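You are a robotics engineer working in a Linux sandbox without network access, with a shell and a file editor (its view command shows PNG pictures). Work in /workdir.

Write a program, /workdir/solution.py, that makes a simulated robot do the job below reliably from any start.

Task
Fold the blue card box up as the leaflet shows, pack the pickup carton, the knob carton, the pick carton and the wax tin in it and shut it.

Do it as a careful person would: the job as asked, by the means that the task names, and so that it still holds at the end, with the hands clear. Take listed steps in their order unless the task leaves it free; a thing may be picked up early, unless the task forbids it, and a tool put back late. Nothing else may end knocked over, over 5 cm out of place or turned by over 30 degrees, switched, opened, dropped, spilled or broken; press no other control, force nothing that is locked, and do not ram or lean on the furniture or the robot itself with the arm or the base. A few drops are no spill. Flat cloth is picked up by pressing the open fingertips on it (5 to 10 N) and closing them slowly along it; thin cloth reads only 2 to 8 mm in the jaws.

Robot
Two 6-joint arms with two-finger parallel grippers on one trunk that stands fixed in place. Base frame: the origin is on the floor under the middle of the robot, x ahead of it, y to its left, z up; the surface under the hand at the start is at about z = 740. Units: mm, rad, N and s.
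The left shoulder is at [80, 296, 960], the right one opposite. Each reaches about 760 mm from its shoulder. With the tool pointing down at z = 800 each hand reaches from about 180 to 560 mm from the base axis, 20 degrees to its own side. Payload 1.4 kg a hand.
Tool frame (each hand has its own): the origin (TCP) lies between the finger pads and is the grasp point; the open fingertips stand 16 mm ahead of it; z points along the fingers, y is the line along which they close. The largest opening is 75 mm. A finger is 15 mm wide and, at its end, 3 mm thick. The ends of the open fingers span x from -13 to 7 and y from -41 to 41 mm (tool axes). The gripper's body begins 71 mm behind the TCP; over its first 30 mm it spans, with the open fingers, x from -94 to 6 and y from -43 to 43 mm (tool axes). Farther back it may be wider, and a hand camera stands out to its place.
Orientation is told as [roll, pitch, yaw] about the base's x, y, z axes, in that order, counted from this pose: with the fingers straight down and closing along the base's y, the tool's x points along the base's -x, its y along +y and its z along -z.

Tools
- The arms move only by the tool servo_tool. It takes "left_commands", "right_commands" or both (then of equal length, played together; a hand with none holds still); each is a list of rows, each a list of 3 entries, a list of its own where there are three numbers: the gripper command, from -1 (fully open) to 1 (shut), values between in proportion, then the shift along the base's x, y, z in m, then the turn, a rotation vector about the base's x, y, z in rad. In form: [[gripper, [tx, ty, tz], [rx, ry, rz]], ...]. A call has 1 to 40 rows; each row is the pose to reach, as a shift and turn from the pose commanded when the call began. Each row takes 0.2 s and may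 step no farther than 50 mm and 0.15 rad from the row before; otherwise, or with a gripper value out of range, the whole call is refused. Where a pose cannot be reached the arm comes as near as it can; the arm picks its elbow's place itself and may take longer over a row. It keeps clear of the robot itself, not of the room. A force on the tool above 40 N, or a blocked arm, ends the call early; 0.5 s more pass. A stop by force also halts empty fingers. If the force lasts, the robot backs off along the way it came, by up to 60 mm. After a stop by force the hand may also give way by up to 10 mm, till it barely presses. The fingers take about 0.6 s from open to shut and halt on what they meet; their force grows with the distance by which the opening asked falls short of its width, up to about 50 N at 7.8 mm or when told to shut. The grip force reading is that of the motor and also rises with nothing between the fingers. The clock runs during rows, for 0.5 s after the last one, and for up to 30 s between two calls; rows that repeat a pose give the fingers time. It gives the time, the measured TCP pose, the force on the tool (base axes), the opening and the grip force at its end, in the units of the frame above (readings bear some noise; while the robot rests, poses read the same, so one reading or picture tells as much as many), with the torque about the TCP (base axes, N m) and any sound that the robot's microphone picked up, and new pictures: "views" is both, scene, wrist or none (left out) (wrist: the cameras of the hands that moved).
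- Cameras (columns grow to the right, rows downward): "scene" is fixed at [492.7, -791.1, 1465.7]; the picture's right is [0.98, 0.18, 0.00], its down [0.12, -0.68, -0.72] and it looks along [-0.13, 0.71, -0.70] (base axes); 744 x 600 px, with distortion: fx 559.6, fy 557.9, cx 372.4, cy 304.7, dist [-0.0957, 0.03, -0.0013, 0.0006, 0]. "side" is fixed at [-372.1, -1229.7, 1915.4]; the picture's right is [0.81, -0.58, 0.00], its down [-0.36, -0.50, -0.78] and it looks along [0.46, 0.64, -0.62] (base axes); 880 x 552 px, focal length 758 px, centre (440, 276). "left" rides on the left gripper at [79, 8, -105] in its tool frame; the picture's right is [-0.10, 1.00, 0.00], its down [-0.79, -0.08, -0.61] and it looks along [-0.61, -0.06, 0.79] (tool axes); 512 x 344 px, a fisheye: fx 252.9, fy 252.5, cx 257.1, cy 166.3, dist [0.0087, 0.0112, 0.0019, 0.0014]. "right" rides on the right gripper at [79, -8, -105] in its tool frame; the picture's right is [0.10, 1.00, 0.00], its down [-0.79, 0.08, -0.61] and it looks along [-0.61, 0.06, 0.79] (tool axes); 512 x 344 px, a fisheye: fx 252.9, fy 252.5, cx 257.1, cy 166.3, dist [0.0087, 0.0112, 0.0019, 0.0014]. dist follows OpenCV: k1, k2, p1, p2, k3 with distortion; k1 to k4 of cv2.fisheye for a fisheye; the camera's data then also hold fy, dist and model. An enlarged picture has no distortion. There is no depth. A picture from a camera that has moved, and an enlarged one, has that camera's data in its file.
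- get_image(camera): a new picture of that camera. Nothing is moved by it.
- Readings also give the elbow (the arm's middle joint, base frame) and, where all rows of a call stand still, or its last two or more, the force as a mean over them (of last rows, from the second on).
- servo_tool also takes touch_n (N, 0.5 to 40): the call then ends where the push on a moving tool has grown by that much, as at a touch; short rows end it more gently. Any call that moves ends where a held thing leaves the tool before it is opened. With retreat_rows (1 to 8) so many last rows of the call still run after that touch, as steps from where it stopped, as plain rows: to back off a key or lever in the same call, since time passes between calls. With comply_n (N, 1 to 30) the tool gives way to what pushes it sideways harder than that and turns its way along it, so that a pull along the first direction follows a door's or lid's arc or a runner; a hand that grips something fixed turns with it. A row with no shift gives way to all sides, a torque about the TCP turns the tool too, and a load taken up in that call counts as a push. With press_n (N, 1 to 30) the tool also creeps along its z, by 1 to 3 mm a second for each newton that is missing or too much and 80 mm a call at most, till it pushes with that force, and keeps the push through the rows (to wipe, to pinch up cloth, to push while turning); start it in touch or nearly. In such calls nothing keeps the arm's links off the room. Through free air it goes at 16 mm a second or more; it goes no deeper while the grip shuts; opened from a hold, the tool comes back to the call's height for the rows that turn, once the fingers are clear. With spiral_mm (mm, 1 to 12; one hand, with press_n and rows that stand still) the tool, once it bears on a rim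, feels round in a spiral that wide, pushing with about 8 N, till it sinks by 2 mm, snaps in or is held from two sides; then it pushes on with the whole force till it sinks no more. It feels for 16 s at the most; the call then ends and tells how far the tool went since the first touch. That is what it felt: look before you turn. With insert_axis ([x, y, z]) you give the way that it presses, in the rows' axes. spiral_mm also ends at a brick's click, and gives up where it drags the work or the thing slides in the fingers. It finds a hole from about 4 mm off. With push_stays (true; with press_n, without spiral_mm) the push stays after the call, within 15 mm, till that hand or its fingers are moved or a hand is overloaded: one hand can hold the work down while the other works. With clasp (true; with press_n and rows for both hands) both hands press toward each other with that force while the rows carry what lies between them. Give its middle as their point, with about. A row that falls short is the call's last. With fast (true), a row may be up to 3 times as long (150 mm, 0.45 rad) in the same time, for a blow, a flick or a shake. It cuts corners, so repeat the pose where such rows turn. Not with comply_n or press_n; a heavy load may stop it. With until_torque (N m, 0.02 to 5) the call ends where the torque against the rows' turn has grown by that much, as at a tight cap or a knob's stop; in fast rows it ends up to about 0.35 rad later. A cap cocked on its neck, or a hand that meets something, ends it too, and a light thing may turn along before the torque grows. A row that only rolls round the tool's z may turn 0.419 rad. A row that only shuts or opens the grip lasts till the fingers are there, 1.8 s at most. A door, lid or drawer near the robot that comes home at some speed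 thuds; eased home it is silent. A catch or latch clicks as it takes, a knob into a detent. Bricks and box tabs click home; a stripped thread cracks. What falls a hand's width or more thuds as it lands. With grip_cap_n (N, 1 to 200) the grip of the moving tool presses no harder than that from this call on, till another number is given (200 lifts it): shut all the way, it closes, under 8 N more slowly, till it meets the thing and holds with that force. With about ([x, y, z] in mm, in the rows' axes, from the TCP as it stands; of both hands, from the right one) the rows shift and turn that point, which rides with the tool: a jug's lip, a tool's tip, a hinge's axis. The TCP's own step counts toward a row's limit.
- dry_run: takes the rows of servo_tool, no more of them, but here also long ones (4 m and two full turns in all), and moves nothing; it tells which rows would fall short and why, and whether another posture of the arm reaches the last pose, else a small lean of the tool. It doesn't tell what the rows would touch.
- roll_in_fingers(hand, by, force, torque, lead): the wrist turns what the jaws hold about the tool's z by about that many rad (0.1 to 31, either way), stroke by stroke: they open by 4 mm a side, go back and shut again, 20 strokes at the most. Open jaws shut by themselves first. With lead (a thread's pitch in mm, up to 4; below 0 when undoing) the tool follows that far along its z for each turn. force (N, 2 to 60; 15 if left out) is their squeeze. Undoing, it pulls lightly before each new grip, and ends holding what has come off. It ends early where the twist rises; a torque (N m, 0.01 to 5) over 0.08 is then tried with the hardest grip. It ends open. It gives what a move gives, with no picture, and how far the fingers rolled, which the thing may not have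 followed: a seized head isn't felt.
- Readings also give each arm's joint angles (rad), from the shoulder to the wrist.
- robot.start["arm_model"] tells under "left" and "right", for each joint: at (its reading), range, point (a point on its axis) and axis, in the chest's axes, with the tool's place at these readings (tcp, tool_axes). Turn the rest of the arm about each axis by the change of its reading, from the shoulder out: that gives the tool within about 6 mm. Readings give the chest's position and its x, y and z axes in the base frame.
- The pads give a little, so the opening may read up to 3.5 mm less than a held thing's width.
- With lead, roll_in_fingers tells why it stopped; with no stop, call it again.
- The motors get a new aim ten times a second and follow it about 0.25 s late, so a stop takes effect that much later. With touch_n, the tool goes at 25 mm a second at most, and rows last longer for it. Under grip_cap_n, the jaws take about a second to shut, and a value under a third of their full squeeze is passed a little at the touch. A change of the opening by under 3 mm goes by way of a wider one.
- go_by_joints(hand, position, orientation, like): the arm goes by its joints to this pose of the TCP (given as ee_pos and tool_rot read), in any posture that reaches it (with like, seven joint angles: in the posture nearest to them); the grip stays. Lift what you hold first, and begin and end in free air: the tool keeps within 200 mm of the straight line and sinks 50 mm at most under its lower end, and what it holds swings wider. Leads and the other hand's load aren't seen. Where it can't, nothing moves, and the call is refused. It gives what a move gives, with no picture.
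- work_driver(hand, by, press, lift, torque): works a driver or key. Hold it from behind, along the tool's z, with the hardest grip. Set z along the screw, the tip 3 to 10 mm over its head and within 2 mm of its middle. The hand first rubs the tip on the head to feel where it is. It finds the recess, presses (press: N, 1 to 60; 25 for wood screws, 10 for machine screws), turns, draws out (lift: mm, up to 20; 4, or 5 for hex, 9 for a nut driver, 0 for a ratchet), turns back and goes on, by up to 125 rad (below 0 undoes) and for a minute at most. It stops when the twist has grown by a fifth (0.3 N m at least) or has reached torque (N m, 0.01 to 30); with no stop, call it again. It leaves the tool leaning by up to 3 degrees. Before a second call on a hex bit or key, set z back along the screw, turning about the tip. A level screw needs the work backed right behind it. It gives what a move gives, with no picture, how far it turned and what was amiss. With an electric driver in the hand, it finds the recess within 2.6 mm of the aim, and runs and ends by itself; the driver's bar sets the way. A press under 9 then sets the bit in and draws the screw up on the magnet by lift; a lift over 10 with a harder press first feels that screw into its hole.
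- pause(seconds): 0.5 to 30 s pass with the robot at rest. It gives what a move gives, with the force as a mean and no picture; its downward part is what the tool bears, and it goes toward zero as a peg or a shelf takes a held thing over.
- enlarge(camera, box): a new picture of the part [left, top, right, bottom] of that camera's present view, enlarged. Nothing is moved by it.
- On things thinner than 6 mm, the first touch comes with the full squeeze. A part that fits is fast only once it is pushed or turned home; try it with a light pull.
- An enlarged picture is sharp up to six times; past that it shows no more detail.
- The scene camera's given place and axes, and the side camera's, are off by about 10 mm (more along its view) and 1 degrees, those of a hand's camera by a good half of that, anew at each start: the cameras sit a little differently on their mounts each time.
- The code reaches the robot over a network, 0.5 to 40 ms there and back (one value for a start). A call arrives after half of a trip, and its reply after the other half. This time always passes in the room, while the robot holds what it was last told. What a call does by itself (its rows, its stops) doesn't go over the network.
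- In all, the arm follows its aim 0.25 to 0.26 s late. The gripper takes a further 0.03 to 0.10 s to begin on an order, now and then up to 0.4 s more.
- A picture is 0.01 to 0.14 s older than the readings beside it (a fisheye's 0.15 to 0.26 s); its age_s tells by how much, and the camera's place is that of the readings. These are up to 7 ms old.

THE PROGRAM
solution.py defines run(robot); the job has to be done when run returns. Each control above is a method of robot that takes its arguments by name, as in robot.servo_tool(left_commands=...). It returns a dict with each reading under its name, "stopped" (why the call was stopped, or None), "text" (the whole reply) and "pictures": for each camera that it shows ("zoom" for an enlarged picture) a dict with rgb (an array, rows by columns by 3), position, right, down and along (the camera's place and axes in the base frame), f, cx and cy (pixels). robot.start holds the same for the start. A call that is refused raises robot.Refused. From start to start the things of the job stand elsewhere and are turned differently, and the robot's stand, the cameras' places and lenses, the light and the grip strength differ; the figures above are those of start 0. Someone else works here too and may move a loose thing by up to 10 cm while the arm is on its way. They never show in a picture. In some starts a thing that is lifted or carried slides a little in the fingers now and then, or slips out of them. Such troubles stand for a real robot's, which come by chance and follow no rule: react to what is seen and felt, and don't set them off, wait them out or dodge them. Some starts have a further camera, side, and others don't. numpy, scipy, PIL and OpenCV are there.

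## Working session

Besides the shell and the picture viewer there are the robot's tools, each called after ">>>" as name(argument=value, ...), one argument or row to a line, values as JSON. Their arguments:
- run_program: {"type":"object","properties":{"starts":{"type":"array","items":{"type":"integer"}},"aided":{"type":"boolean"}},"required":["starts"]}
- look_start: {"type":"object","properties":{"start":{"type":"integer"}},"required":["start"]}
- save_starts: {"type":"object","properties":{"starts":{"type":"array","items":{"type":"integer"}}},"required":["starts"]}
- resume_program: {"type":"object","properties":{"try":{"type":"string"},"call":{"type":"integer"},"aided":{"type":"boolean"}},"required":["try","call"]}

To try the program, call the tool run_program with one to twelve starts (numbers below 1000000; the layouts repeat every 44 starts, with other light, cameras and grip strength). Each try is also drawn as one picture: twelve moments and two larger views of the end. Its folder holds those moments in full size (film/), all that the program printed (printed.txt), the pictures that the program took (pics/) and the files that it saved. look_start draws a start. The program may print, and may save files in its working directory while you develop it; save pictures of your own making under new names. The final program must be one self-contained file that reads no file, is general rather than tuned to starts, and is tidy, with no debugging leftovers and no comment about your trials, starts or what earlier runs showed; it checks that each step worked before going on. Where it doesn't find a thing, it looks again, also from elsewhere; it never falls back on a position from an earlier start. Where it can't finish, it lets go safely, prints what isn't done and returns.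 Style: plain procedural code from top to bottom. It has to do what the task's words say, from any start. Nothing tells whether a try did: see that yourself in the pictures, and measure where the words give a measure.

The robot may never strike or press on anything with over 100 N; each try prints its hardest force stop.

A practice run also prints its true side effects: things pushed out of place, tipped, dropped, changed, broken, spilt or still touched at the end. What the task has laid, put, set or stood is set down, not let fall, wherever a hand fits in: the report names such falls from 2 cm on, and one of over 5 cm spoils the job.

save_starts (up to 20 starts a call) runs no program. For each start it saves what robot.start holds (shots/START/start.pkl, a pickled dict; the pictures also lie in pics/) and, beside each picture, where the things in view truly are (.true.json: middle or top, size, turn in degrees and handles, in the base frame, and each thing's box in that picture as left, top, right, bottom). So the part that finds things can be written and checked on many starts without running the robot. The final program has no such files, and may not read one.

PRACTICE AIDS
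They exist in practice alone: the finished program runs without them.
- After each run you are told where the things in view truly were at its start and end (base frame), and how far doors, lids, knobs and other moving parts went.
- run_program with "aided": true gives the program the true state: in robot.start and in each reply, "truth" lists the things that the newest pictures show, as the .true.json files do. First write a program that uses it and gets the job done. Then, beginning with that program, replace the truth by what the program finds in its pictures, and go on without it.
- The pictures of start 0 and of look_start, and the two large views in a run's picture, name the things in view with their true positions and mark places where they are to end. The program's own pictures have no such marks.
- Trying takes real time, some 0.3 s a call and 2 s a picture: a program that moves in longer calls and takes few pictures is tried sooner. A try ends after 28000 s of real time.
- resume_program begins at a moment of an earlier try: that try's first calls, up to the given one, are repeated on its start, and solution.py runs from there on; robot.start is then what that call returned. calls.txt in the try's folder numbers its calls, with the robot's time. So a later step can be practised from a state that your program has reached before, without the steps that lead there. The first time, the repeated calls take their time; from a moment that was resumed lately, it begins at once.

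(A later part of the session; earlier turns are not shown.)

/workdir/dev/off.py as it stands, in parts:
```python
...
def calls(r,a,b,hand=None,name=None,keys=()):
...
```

```bash
cd /workdir/dev; cat > /tmp/a.py <<'E'
exec(open('off.py').read())
calls('091_start0',618,656,'left',None,['front','top','inner'])
print()
calls('091_start10',511,536,'left',None,['front','top','inner'])
E
python3 /tmp/a.py; ls ../runs/091_start0 ../runs/091_start0/film; ls ../runs/091_start0/pics | tail -5
```

```text
618 l 1 goal [  0.  200.9  39.1] g0 load [0. 0. 0.] err [0.4 0.2 2.3] rot [-0.  -0.3  0.1] gap 0.0 ff 36.3 F [ 0.5 -0.6  3. ] FW=0 WT=-0 IW=14 
619 l 2 goal [ -0.  200.9  -1.2] g0 load [0. 0. 0.] err [-1.4  1.9  1.9] rot [-0.   0.5  0.3] gap 0.0 ff 35.7 F [-0.9  0.1  5. ] FW=0 WT=-0 IW=14 
620 l 1 goal [ -0.  200.9  -1.2] g0 load [0. 0. 0.] err [-2.5  0.6  1.5] rot [0.  0.5 0.1] gap 0.0 ff 36.2 F [-4.5  3.7  6.4] FW=0 WT=-0 IW=14 
621 l 17 goal [-0.  97.6 84.5] g0 load [ 0.  -3.4 -1. ] err [-1.9 -3.7  0.2] rot [-1.   0.1 -0.6] gap 0.0 ff 36.1 F [-5.4  6.8  1.4] FW=72 WT=7 IW=25 
623 l 2 goal [ 0.4 97.8 73.7] g30 load [ 0.  -4.4 -1.8] err [ -1.4 -13.3   6.8] rot [-2.3 -0.5 -1.1] gap 29.5 ff 0.1 F [0.2 1.5 3.7] FW=87 WT=6 IW=24 
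624 l 2 goal [ 0.8 98.2 59.7] g60 load [ 0.  -5.3 -3. ] err [ -1.6 -14.7   9.4] rot [-3.1 -0.7 -1.1] gap 59.5 ff 0.6 F [-4.3  6.   5.9] FW=91 WT=12 IW=32 
625 l 1 goal [ 0.7 94.  58.2] g60 load [ 0.  -6.8 -4.7] err [ -1.9 -16.4   5.9] rot [-3.8 -0.3 -1.1] gap 59.5 ff 0.0 F [-4.3  7.1  4.5] FW=91 WT=18 IW=38 
626 l 1 goal [ 0.7 90.1 55.9] g60 load [ 0.  -7.8 -7.2] err [ -1.9 -17.    2. ] rot [-3.1 -0.9 -1. ] gap 59.5 ff 0.2 F [-4.3  6.7  4.5] FW=92 WT=30 IW=40 
627 l 1 goal [ 0.6 84.6 53.1] g58 load [ 0.  -5.7 -9. ] err [ -2.2 -12.8   0.7] rot [-2.2 -0.4 -0.7] gap 58.0 ff 0.5 F [-3.6  6.4  7.5] FW=91 WT=35 IW=46 
628 l 1 goal [ 0.5 80.3 48.5] g56 load [  0.   -3.1 -10.1] err [-2.8 -8.5 -0.3] rot [-1.7  0.  -0.4] gap 56.4 ff 1.2 F [-2.8  4.2  8.5] FW=91 WT=31 IW=64 
629 l 1 goal [ 0.3 76.3 45.7] g51 load [ -0.   -0.9 -10.5] err [-3.3 -3.6 -0.5] rot [-0.9  0.6 -0.1] gap 51.8 ff 1.0 F [-3.   3.4  9.2] FW=91 WT=28 IW=80 
630 l 1 goal [ 0.2 73.3 41.8] g46 load [  0.    1.3 -10.4] err [-3.7  0.9  1.2] rot [-0.1  0.9  0.2] gap 45.9 ff 0.9 F [-3.   2.8 10.7] FW=91 WT=28 IW=90 
633 l 7 goal [ 0.  63.9  7. ] g38 load [0. 0. 0.] err [-4.2  4.8  1.5] rot [ 0.9  0.8 -0.2] gap 39.1 ff 7.4 F [-7.2  9.4 -0.4] FW=89 WT=25 IW=113 
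634 l 1 goal [ 0.  63.9  7. ] g38 load [0. 0. 0.] err [-0.2 -0.9  0.9] rot [ 0.3 -0.2 -0. ] gap 39.0 ff 6.6 F [-8.2 11.4  2.1] FW=89 WT=25 IW=113 
635 l 2 goal [ 0.  68.9  7. ] g28 load [ 0.  0. -2.] err [ 4.1 -4.3  0.8] rot [-0.8 -0.8  0.3] gap 35.1 ff 43.3 F [ 7.8 -7.9  0.7] FW=90 WT=24 IW=119 
636 l 2 goal [ 0.  73.9  7. ] g18 load [ 0.  0. -2.] err [ 4.5 -8.1  1.1] rot [-1.8 -0.9  0.6] gap 34.8 ff 41.6 F [  7.4 -10.4   0.4] FW=90 WT=22 IW=121 
637 l 2 goal [ 0.  77.4  7. ] g11 load [ 0.  0. -2.] err [ 3.7 -8.8  0.5] rot [-1.7 -0.9  0.6] gap 34.4 ff 49.7 F [-2.4  0.6  0.5] FW=90 WT=18 IW=125 
638 l 5 goal [ 0.  77.4  7. ] g0 load [ 0.  0. -2.] err [ 3.7 -8.5  0.8] rot [-1.7 -0.8  0.4] gap 34.0 ff 47.8 F [ 4.1 -5.9  0.8] FW=90 WT=16 IW=127 
639 l 7 goal [ 0.  82.9  4. ] g0 load [  0.   0. -22.] err [  2.  -11.9  -1.5] rot [-2.4 -0.7  0.2] gap 33.4 ff 45.4 F [ 4.  -5.9 19.6] FW=90 WT=16 IW=128 
640 l 3 goal [ 0.  82.9  4. ] g7 load [  0.   0. -22.] err [  2.3 -11.8  -1.3] rot [-2.4 -0.7  0.2] gap 33.4 ff 44.2 F [ 2.5 -5.2 19.5] FW=90 WT=16 IW=128 
641 l pause goal [ 0.  82.9  4. ] g7 load [  0.   0. -22.] err [  2.3 -11.7  -1.4] rot [-2.5 -0.7  0.1] gap 33.3 ff 43.8 F [ 2.8 -4.6 20.4] FW=90 WT=15 IW=129 
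642 l 3 goal [ 0.  82.9  4. ] g10 load [  0.   0. -22.] err [  2.3 -11.6  -1.4] rot [-2.5 -0.7  0.1] gap 33.3 ff 44.5 F [ 1.8 -5.4 19.7] FW=90 WT=15 IW=129 
643 l pause goal [ 0.  82.9  4. ] g10 load [  0.   0. -22.] err [  2.  -11.3  -1.2] rot [-2.5 -0.7  0.1] gap 33.1 ff 43.4 F [ 2.7 -4.7 20.3] FW=90 WT=14 IW=130 
644 l 8 goal [ 0.  77.7  3. ] g10 load [0. 0. 0.] err [ 1.1 -3.3  2.2] rot [-0.8 -0.  -0. ] gap 11.5 ff 5.1 F [-3.5  5.5  1. ] FW=90 WT=55 IW=122 
645 l 3 goal [ 0.  77.7  3. ] g24 load [0. 0. 0.] err [ 1.7 -3.4  2.6] rot [-1.2  0.   0. ] gap 24.1 ff 2.7 F [ 2.5 -1.2  0.6] FW=90 WT=41 IW=120 
646 l 2 goal [ 0.  77.7  3. ] g40 load [0. 0. 0.] err [ 1.5 -3.6  2.6] rot [-1.1  0.1  0.1] gap 40.4 ff 0.8 F [ 0.5 -0.2 -0.4] FW=86 WT=34 IW=103 
647 l 3 goal [ 0.  77.7 73. ] g40 load [0. 0. 0.] err [-4.4  3.8 -6.3] rot [0.8 0.8 0. ] gap 40.8 ff 4.9 F [-0.8  1.4 -3. ] FW=86 WT=32 IW=104 
648 l 4 goal [ 0.  77.7 73. ] g0 load [0. 0. 0.] err [-2.8  2.7 -1. ] rot [ 1.   0.2 -0.1] gap 8.5 ff 50.0 F [-1.5  2.9 -2. ] FW=90 WT=58 IW=122 
649 l 1 goal [ 0.  76.5 60.5] g0 load [0. 0. 0.] err [-0.1  0.5  0.7] rot [ 0.3 -0.4 -0.1] gap 8.5 ff 50.0 F [ 3.5 -3.8  1.2] FW=90 WT=58 IW=121 
650 l 3 goal [ 0.  76.5 50.5] g0 load [0. 0. 0.] err [-1.2  2.9 -2.1] rot [ 0.8 -0.1  0. ] gap 8.5 ff 50.1 F [-4.3  4.7  1.2] FW=90 WT=58 IW=121 
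651 l 5 goal [ 0.  76.5 52.5] g0 load [  0.   0. -15.] err [-12.8  13.  -36.2] rot [3.4 2.9 0.1] gap 8.5 ff 49.5 F [-0.6  1.7  3.9] FW=90 WT=59 IW=121 
652 l 5 goal [ 0.  76.5 52.5] g0 load [  0.   0. -28.] err [-16.9  15.3 -49.9] rot [2.9 5.  0.8] gap 8.8 ff 49.7 F [-5.6  7.6 13.3] FW=90 WT=59 IW=120 
653 l 10 goal [ 0.  76.5 54.5] g0 load [0. 0. 0.] err [ -7.    6.4 -14.4] rot [2.2 1.6 0.3] gap 8.4 ff 48.7 F [ 0.7  0.3 -2.9] FW=90 WT=58 IW=121 
654 l 2 goal [  0.   76.5 108.5] g0 load [0. 0. 0.] err [ -4.1   5.7 -11.1] rot [2.3 1.  0.3] gap 8.4 ff 49.3 F [-2.3  1.  -5. ] FW=90 WT=58 IW=121 
655 l 9 goal [-77.4 102.1 203.8] g0 load [0. 0. 0.] err [-27.3  23.7 -25.7] rot [ 7.8  4.8 -4.5] gap 8.7 ff 50.1 F [ 4.  -6.1 -0.2] FW=90 WT=60 IW=120 
656 l 1 goal [-77.4 102.1 203.8] g0 load [0. 0. 0.] err [-27.3  23.7 -25.8] rot [ 7.7  4.9 -4.3] gap 8.5 ff 50.1 F [ 1.2 -4.4 -0.5] FW=90 WT=60 IW=120 

511 l 1 goal [ -0.  200.9  39.5] g0 load [0. 0. 0.] err [-0.8  0.9  0.2] rot [ 0.3  0.2 -0. ] gap 0.0 ff 39.8 F [-0.3 -0.2  2.9] FW=0 WT=-0 IW=15 
512 l 2 goal [ -0.  200.4   2. ] g0 load [0. 0. 0.] err [-2.3  1.8 -0.8] rot [ 0.2  0.4 -0. ] gap 0.0 ff 39.6 F [-5.6  2.1  3.1] FW=0 WT=-0 IW=15 
513 l 1 goal [ -0.  200.4   2. ] g0 load [0. 0. 0.] err [-0.2  0.9 -1.1] rot [0.2 0.1 0. ] gap 0.0 ff 39.8 F [-5.   0.8  2.6] FW=0 WT=-0 IW=15 
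514 l 17 goal [-0.  96.7 84.4] g0 load [-0.  -3.3 -1.1] err [-1.6 -3.5  0.6] rot [-0.8 -0.  -0.3] gap 0.0 ff 39.6 F [-7.2  7.4  1.2] FW=70 WT=7 IW=28 
516 l 2 goal [ 0.4 97.1 73.4] g30 load [ 0.  -4.4 -1.9] err [ -1.  -12.9   8.3] rot [-2.7 -0.6 -1.2] gap 30.2 ff 0.0 F [-1.6  3.2  4.9] FW=85 WT=6 IW=26 
517 l 2 goal [ 0.8 97.8 59.4] g60 load [ 0.  -5.2 -3.2] err [ -1.1 -16.   10.5] rot [-3.3 -0.6 -1.4] gap 60.5 ff 0.4 F [0.4 1.4 6.3] FW=90 WT=10 IW=34 
518 l 1 goal [ 0.7 93.6 57.8] g60 load [-0.  -6.7 -5. ] err [ -1.7 -16.9   7.1] rot [-3.5 -0.3 -1.2] gap 60.3 ff 0.0 F [-5.3  8.4  4.2] FW=91 WT=15 IW=41 
519 l 1 goal [ 0.7 89.8 55.5] g60 load [-0.  -7.6 -7.4] err [ -1.9 -16.9   4.3] rot [-3.2 -0.5 -1.2] gap 60.3 ff 0.1 F [-6.2  9.2  6.1] FW=91 WT=20 IW=48 
520 l 1 goal [ 0.6 84.4 52.5] g58 load [-0.  -5.4 -9.1] err [ -2.3 -12.7   5.1] rot [-2.5  0.1 -0.9] gap 58.7 ff 0.5 F [-1.5  4.8  7.6] FW=91 WT=20 IW=54 
521 l 1 goal [ 0.5 80.3 47.8] g56 load [ -0.   -2.8 -10.2] err [-2.5 -9.4  7.8] rot [-2.   0.6 -1. ] gap 55.9 ff 1.6 F [-2.7  4.7 10.8] FW=91 WT=19 IW=62 
522 l 1 goal [ 0.3 76.5 45. ] g51 load [  0.   -0.6 -10.5] err [-3.  -6.9 11. ] rot [-2.2  1.1 -0.6] gap 51.2 ff 1.7 F [-4.   5.2 13.2] FW=91 WT=18 IW=67 
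523 l 1 goal [ 0.2 73.6 41.1] g46 load [  0.    1.6 -10.3] err [-3.5 -4.6 14.5] rot [-2.2  1.3 -0.4] gap 46.5 ff 1.7 F [-2.3  2.5 14.7] FW=91 WT=16 IW=73 
526 l 6 goal [ 0.  63.9  7. ] g38 load [0. 0. 0.] err [-2.8 -1.1 46.1] rot [-2.3  1.4 -0.6] gap 37.2 ff 0.0 F [-4.2  8.7 14.7] FW=91 WT=17 IW=85 
527 l 1 goal [ 0.  63.9  7. ] g38 load [0. 0. 0.] err [-3.4 -1.3 44. ] rot [-1.6  0.7 -0.5] gap 37.2 ff 0.1 F [-0.2  5.6 20.1] FW=92 WT=17 IW=88 
528 l 1 goal [ 0.  63.9  7. ] g38 load [0. 0. 0.] err [-3.5 -1.2 43.7] rot [-1.6  0.6 -0.5] gap 37.2 ff 0.1 F [ 2.4  1.3 21.2] FW=91 WT=18 IW=88 
529 l 2 goal [ 0.  68.9  7. ] g28 load [ 0.  0. -2.] err [-3.  -5.6 43.7] rot [-2.1  0.2 -0.4] gap 30.9 ff 17.8 F [ 1.8 -1.  20.2] FW=91 WT=10 IW=98 
530 l 2 goal [ 0.  73.9  7. ] g18 load [ 0.  0. -2.] err [ 1.5 -4.7 34.8] rot [-1.9 -0.7  0.1] gap 20.2 ff 18.4 F [ 3.8 -4.6 15.2] FW=90 WT=20 IW=120 
531 l 2 goal [ 0.  77.4  7. ] g11 load [ 0.  0. -2.] err [ 1.3 -6.4 34.9] rot [-2.3 -0.7  0.2] gap 16.7 ff 35.9 F [ 2.2 -2.  15.1] FW=90 WT=24 IW=122 
532 l 5 goal [ 0.  77.4  7. ] g0 load [ 0.  0. -2.] err [ 1.6 -4.5 34.6] rot [-1.9 -0.7 -0.2] gap 11.5 ff 47.1 F [-2.6  2.4 14.4] FW=90 WT=34 IW=127 
533 l 7 goal [ 0.  82.9  4. ] g0 load [  0.   0. -22.] err [-2.4 -3.9 26.7] rot [-1.4 -0.  -0.6] gap 8.3 ff 51.9 F [-0.7 -1.7 31.3] FW=91 WT=53 IW=124 
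534 l 3 goal [ 0.  82.9  4. ] g7 load [  0.   0. -22.] err [ 1.2 -9.  31.4] rot [-2.8 -0.9 -0.9] gap 9.0 ff 16.4 F [ 0.8 -1.6  3.6] FW=90 WT=55 IW=122 stopped in row 3 (left hand): the force 
535 l go_by_joints goal [ 0.  82.9  4. ] g7 load [  0.   0. -22.] err [ 1.4 -9.  32.5] rot [-2.9 -1.1 -0.9] gap 9.0 ff 16.4 F [ 4.3 -4.8  0.1] FW=90 WT=55 IW=122 
536 l go_by_joints goal [ 0.  82.9  4. ] g7 load [  0.   0. -22.] err [ 1.3 -9.1 32.3] rot [-2.9 -1.  -0.9] gap 9.0 ff 15.9 F [ 1.3 -0.3  0.8] FW=90 WT=55 IW=122 
../runs/091_start0:
calls.txt
film
film.png
lenses.pkl
log.txt
pics
printed.txt
shot001.pkl
shot002.pkl
shot003.pkl
shot004.pkl
shot005.pkl
shot006.pkl
shot007.pkl
shot008.pkl
shot009.pkl
shot010.pkl
shot011.pkl
shot012.pkl
shot013.pkl
shot014.pkl
shot015.pkl
shot016.pkl
shot017.pkl
shot018.pkl
shot019.pkl
shot020.pkl
shot021.pkl
shot022.pkl
shot023.pkl
shot024.pkl
shot025.pkl
shot026.pkl
shot027.pkl
shot028.pkl
shot029.pkl
shot030.pkl
shot031.pkl
shot032.pkl
shot033.pkl
shot034.pkl
shot035.pkl
shot036.pkl
shot037.pkl
shot038.pkl
shot039.pkl
shot040.pkl
shot041.pkl
shot042.pkl
shot043.pkl
shot044.pkl
shot045.pkl
shot046.pkl
shot047.pkl
shot048.pkl
shot049.pkl
shot050.pkl
shot051.pkl
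shot052.pkl
shot053.pkl
shot054.pkl
shot055.pkl
shot056.pkl
shot057.pkl
shot058.pkl
shot059.pkl
shot060.pkl
shot061.pkl
shot062.pkl
shot063.pkl
shot064.pkl
shot065.pkl
shot066.pkl
shot067.pkl
shot068.pkl
shot069.pkl
shot070.pkl
shot071.pkl
shot072.pkl
shot073.pkl
shot074.pkl
shot075.pkl
shot076.pkl
shot077.pkl
shot078.pkl
shot079.pkl
shot080.pkl
shot081.pkl
shot082.pkl
shot083.pkl
shot084.pkl
shot085.pkl
shot086.pkl
shot087.pkl
shot088.pkl
shot089.pkl
shot090.pkl
shot091.pkl
shot092.pkl
shot093.pkl
shot094.pkl
shot095.pkl
shot096.pkl
shot097.pkl
shot098.pkl
shot099.pkl
shot100.pkl
solution.py
state1.pkl
state2.pkl
state3.pkl
trace.pkl

../runs/091_start0/film:
00_0s.png
01_38s.png
02_87s.png
03_123s.png
04_175s.png
05_244s.png
06_380s.png
07_524s.png
08_682s.png
09_798s.png
10_935s.png
11_1040s.png
718_left.png
720_left.json
720_left.png
723_left.json
723_left.png
```

```bash
cd /workdir/dev; ls; cat lib2.py | head -150; grep -n "click" -l ../runs/*/printed.txt | head -20
```

```text
build.py
camutil.py
chk.py
coll.py
e1.py
e10.py
e11.py
e12.py
e13.py
e14.py
e15.py
e16.py
e17.py
e18.py
e19.py
e2.py
e20.py
e21.py
e22.py
e23.py
e24.py
e25.py
e26.py
e27.py
e28.py
e29.py
e3.py
e30.py
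e4.py
e5.py
e6.py
e7.py
e8.py
e9.py
ed.py
flatfit.py
kin.py
lg.sh
lib0.py
lib1.py
lib2.py
mk.py
mock.py
mont.py
off.py
plan.py
spheres.pkl
src
stations.py
x
# articulated box
PAN={'FW':('F',0,81.4,0,1),'WT':('FW',0,134.5,0,1),'IW':('WT',0,141.1,0,1),'BW':('F',0,-81.4,0,-1),'LID':('BW',0,-134.5,0,-1),'FL':('LID',0,-287.5,0,-1)}
for s_,n_ in((1,'+'),(-1,'-')):
    PAN.update({'S'+n_:('F',101.5*s_,0,s_,0),'FE'+n_:('S'+n_,0,78.2,0,1),'BE'+n_:('S'+n_,0,-78.2,0,-1),'W'+n_:('LID',97.1*s_,0,s_,0)})
SG={1:'+',-1:'-'}
def frame(n,st):
    if n=='F':
        R=rot(2,rad(st['th'])); t=np.array([st['x'],st['y'],741.5+st.get('z',0)])
        a=st.get('pitch',0)
        if a:
            c=np.array([0,81.4*np.sign(a),0]); Q=rot(0,-rad(a)); R,t=R@Q,t+R@(c-Q@c)
        return R,t
    par,u,v,du,dv=PAN[n]; R,t=frame(par,st); Q=rotv(rad(st.get(n,0))*np.array([dv,-du,0.])); c=np.array([u,v,0.])
    return R@Q,t+R@(c-Q@c)
def pt(n,st,u,v,w=0):
    R,t=frame(n,st); return R@[u,v,w]+t
def path(a,b,n):
    ks=set(a)|set(b)
    return [{k:a.get(k,0)+(b.get(k,0)-a.get(k,0))*(i+1)/n for k in ks} for i in range(n)]
ST={}
def sense(pic=True,say=False):
    """state from the truth"""
    if pic and not S['robot'].__class__.__name__=='Mock':
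        zoom(np.array([ST.get('x',354),ST.get('y',-99)-60,760]),210)
    for t in S['r'].get('truth',[]):
        n=t['name']
        if S['robot'].__class__.__name__=='Mock' and ST: break
        if n=='blue card box': ST.update(x=t['centre'][0],y=t['centre'][1],th=(t['yaw']+360)%360-180)
        elif 'now' in t and 'blue' in n: ST[AB[n[14:]]]=t['now']*SIGN.get(AB[n[14:]],1)
    usebox(ST)
    if say: print('ST',' '.join(f'{k}={v:.0f}' for k,v in ST.items() if abs(v)>1))
    return dict(ST)
SIGN={}
def usebox(st): B.update(o=np.array([st['x'],st['y'],740.]),R=rot(2,rad(st['th'])))
def expect(**k):
    ST.update(k)
def raise_to(h,z=900):
    p,R=A[h]['goal']; return (np.r_[p[:2],max(z,p[2])],R)
def lifted(h,pose,z):
    p,R=pose[:2]
    low=min((p+R@np.array(c))[2] for c in((0,40,16),(0,-40,16),(90,0,-115),(-94,43,-71),(-94,-43,-71)))
    return np.clip(ik(h,p+[0,0,max(0,z-low)],R)[0],Q_LO+0.05,Q_HI-0.05)
def travel(h,w,z=820,**k):
    """go over the top to waypoint w, by joint-space interpolation"""
    qa,qb=lifted(h,A[h]['goal'],z),lifted(h,w,z); n=int(np.abs(qb-qa).max()/0.1)+1
    mid=[fk(h,lifted(h,fk(h,qa+(qb-qa)*(i+1)/n),z)) for i in range(n)]
    return [fk(h,qa)]+[(*m,w[2],None,45) for m in mid]+[w]
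def tipv(h,f):
    p,R=true(h); return L(p+R@[-3,f*S['r'][h+'_finger_gap']/2,16])
def ang(n):
    for t in S['r'].get('truth',[]):
        if 'now' in t and 'blue' in t['name'] and AB[t['name'][14:]]==n: return t['now']
def wait(t): S['r']=S['robot'].pause(seconds=t)
def torque(h):
    """wrench that the hand exerts, from the joints' deflection, box axes, about the TCP"""
    q=ik(h,*meas(h))[0]; w=np.linalg.solve(jac(h,q).T,KP*(ik(h,*A[h]['cmd'])[0]-q)*1000)
    return (w[:3]@B['R']).round(0),(w[3:]@B['R']/1000).round(2)
def withm(w,M):
    w=list(w); w[3]=w[3]+np.r_[0,0,0,1000*np.array(M)]; return w
def axis(n,st):
    par,u,v,du,dv=PAN[n]; return frame(par,st)[0]@[dv,-du,0]
def hinge(n,st):
    """origin and axes (along hinge, outward, normal) of the unfolded panel n"""
    par,u,v,du,dv=PAN[n]; R,t=frame(par,st)
    return R@[u,v,0]+t,R@np.array([[dv,du,0],[-du,dv,0],[0,0,1.]])
def hway(H,p,lean,gap,f,flip,F=(0,0,0),ff=None,pitch=0,step=None):
    """tip of the outer (f=1) or inner (f=-1) finger at p in hinge axes; lean>0 tips the hand inward"""
    o,M=H; R=M@rot(0,rad(lean))@rot(1,rad(pitch))@rot(2,0 if flip>0 else np.pi)@R0; F=M@np.array(F,float); ff=f if ff is None else ff
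    return (o+M@np.array(p,float)-R@[-3,f*flip*gap/2,16],R,gap,np.r_[F,np.cross(R@[-3,ff*flip*gap/2,16],F)],step)
def htip(h,H,f,flip):
    p,R=true(h); return (p+R@[-3,f*flip*S['r'][h+'_finger_gap']/2,16]-H[0])@H[1]
WIDTH={'WT':57.5,'S':53.5,'W':45.9,'FL':44.5,'IW':50.9}
def hlean(h,H):
    z=true(h)[1][:,2]@H[1]; return np.degrees(np.arctan2(z[1],-z[2]))
def bestflip(h,H,t,top,pitch=0):
    return max((1,-1),key=lambda k:min(room_margin(h,*hway(H,(t,0,0),l,55,-1,k,pitch=pitch)[:2])[0] for l in (0,top)))
def report_tips(h,H,flip,n,t):
    r=S['r']; print(f"{t}:g{r[h+'_finger_gap']} f{r[h+'_finger_force']} l{hlean(h,H):.1f} o{htip(h,H,1,flip)[1:]} i{htip(h,H,-1,flip)[1:]} e{ang(n)}")
MOCK=lambda: type(S['robot']).__name__=='Mock'
def load(lean,N): return np.array([0,0,-min(N,8/max(0.1,np.sin(rad(lean))))])
def held(n,st,t,flip,r=20,gap=0,pitch=0,down=5,M=0,step=None):
    """the panel n between the fingertips, r from its hinge"""
    y=rad(st[n]); H=hinge(n,st)
    w=hway(H,(t,r*np.cos(y),r*np.sin(y)),st[n]-90,gap,0,flip,F=(0,0,-down),pitch=pitch,step=step)
    return withm(w,H[1][:,0]*M)
FINGER=np.array([(x,y*(3.5+.18*D),16-D) for D in range(0,46,3) for x in (7,-3,-13-.84*D) for y in (-1,1)])
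def touch(n,st,u,v,R,F=0,clear=0,inside=None,step=None):
    """closed fingers against the outer face of panel n, the tip over (u,v)"""
    Q,t=frame(n,st); P=(FINGER-[-3,0,16])@R.T@Q+[u,v,0]
    P=P[inside(P)] if inside else P
    p=Q@[u,v,-1.5-clear-P[:,2].max()]+t; f=Q[:,2]*F
    return (p-R@[-3,0,16],R,0,np.r_[f,np.cross(R@[-3,0,16],f)],step)
def press(h,p,R,N=14):
    go(h,*travel(h,at((p[0],p[1],9),R,0,x=-3),z=830)); settle(h,1.5,2)
    go(h,at((p[0],p[1],-2),R,0,x=-3),step=4); go(h,at((p[0],p[1],0),R,0,x=-3,F=(0,0,-N)),step=4)
def unpress(h):
    p,R=A[h]['goal']; go(h,(p+[0,0,2],R),step=8); go(h,fk(h,lifted(h,(p,R),830)))
def ear_way(n,st,yaw0=0,lean=20,over=125,pitch=0):
    s=1 if n[2]=='+' else -1; e=1 if n[0]=='F' else -1; Rb=rot(2,rad(st['th']))
    def w(y,F=None,clear=0,z=28):
        R=Rb@rotv(rad(np.array([-e*lean,pitch,0])))@rot(2,rad(yaw0+s*e*(max(y,55)-90)))@R0
        return touch(n,{**st,n:y},s*(101.5+z),e*(78.2+43),R,(0.44*y+8)*0.037 if F is None else F,clear,lambda P:s*P[:,0]<156)
    a=w(st.get(n,0),0,12); up=lambda x:(x[0]+[0,0,55],x[1],0)
    b=w(over-55,0,6)
    return [up(a),a],[w(y,z=np.interp(y,(80,over),(32,20))) for y in np.linspace(st.get(n,0),over,13)],[w(y,0,z=20) for y in np.linspace(over,over-55,5)[1:]]+[b,up(b)]
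def push_ear(h,n,st,**k):
    a,b,c=ear_way(n,st,**k)
    go(h,*travel(h,a[0],z=830),a[1]); settle(h,2,1)
    go(h,*b,step=12)
    H=A[h]; g=b[-1]
    for i in range(2):
        e=ik(h,*H['goal'])[0]-qtrue(h); H['lag']=np.clip(H['lag']+e,-3*FRIC,3*FRIC); go(h,g)
    print('over',angles()); wait(4)
    go(h,*c,step=20); print('done',angles())
def grip(h,g,n=1):
    H=A[h]; return play({h:[(*H['goal'],g,H.get('wr',np.zeros(6)))]*n})
def carry(h,n,st,nx,t=0):
    st={**st,n:90}; nx={**st,**nx}
    flip=max((1,-1),key=lambda f:min(room_margin(h,*held(n,s,t,f,r=25)[:2])[0] for s in (st,nx)))
    go(h,*travel(h,held(n,st,t,flip,r=80,gap=36,down=0),z=830),held(n,st,t,flip,r=25,gap=36,down=0)); settle(h,1.5,2); grip(h,0,6)
    go(h,*[held(n,s,t,flip,r=25,down=1) for s in path(st,nx,5)],step=20); settle(h,1.5,2)
    grip(h,36,3); go(h,held(n,nx,t,flip,r=80,gap=36,down=0))
    if MOCK(): ST.update(nx)
def park(h):
    s=SIDE[h]; go(h,*travel(h,(np.array([300,330.*s,930]),R0,None),z=850))
def nudge(h,s,st,pitch):
    n='S'+SG[s]; R=rot(2,rad(st['th']))@rotv(rad(np.array([-20,pitch,0])))@rot(2,rad(0 if s>0 else -90))@R0
    w=lambda y,F,clear=0: touch(n,{**st,n:y},s*(101.5+40),55,R,F,clear,lambda P:s*P[:,0]<155)
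    a=w(75,0,6); up=(a[0]+[0,0,40],R,0)
    go(h,*travel(h,up,z=830),a); go(h,w(85,1),w(95,3),step=6); print('nudge',angles()); wait(1); go(h,w(90,0),a,up,step=10); print('after',angles())
def front_way(st,u=0,yaw0=0,pitch=0):
    Rb=rot(2,rad(st['th'])); out=[]; i0=st.get('IW',15); f=1 if yaw0 else -1
    #            FW WT IW lean gap Fn Ft l
    K=np.array([(0,0,i0,28,0,0,0,48),(20,7,i0+12,28,0,2,0,40),(45,8,i0+14,28,0,3,0,36),(70,8,i0+14,28,0,3.5,0,28),(89,10,i0+16,28,60,6,1,17),
                (90,30,i0+18,25,60,10,3.5,18),(90,60,i0+18,18,56,10,3.5,22),(90,80,i0+20,8,46,10,3,26)],float)
    for x in np.arange(0,len(K)-0.99,0.5):
        k=[np.interp(x,range(len(K)),c) for c in K.T]; s={**st,'FW':k[0],'WT':k[1],'IW':k[2]}
        R=Rb@rot(1,rad(pitch))@rot(0,-rad(k[3]))@rot(2,rad(yaw0))@R0
        w=touch('IW',s,u,141.1+k[7],R,k[5],0,lambda P:P[:,1]<192.5)
        tip=w[0]+R@[-3,0,16]; g=k[4]; Q,t=frame('IW',s); F=Q@[0,k[6],k[5]]
        if x>=4: tip=Q@[u,141.1+k[7],-1.5]+t
        out.append((tip-R@[-3,f*g/2,16],R,g,np.r_[F,np.cross(R@[-3,f*g/2,16],F)]))
    R=Rb@rot(1,rad(pitch))@rot(2,rad(yaw0))@R0
    down=lambda z,g,N: (pt('F',st,u,82.9,z)-R@[-3,-f*g/2,16],R,g,np.r_[0,0,-N,np.cross(R@[-3,0,16],[0,0,-N])])
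    return out,down
def lean_on(h,F):
    p,R=A[h]['goal']; F=B['R']@np.array(F,float); return (p,R,None,np.r_[F,np.cross(R@[-3,0,16],F)])
def moment(n,y): return 0.0045*(0.38*y+5.6)*1000*{'S':1,'W':0.75,'FL':1.1,'BW':1.3}[n.strip('+-')]
def push(h,n,st,t,flip=None,verbose=False,hold=4,**k):
    a,b,c=push_way(n,st,t,flip,**k); H=hinge(n,st); pr=lambda t:report_tips(h,H,flip,n,t)
../runs/052_start0/printed.txt
```

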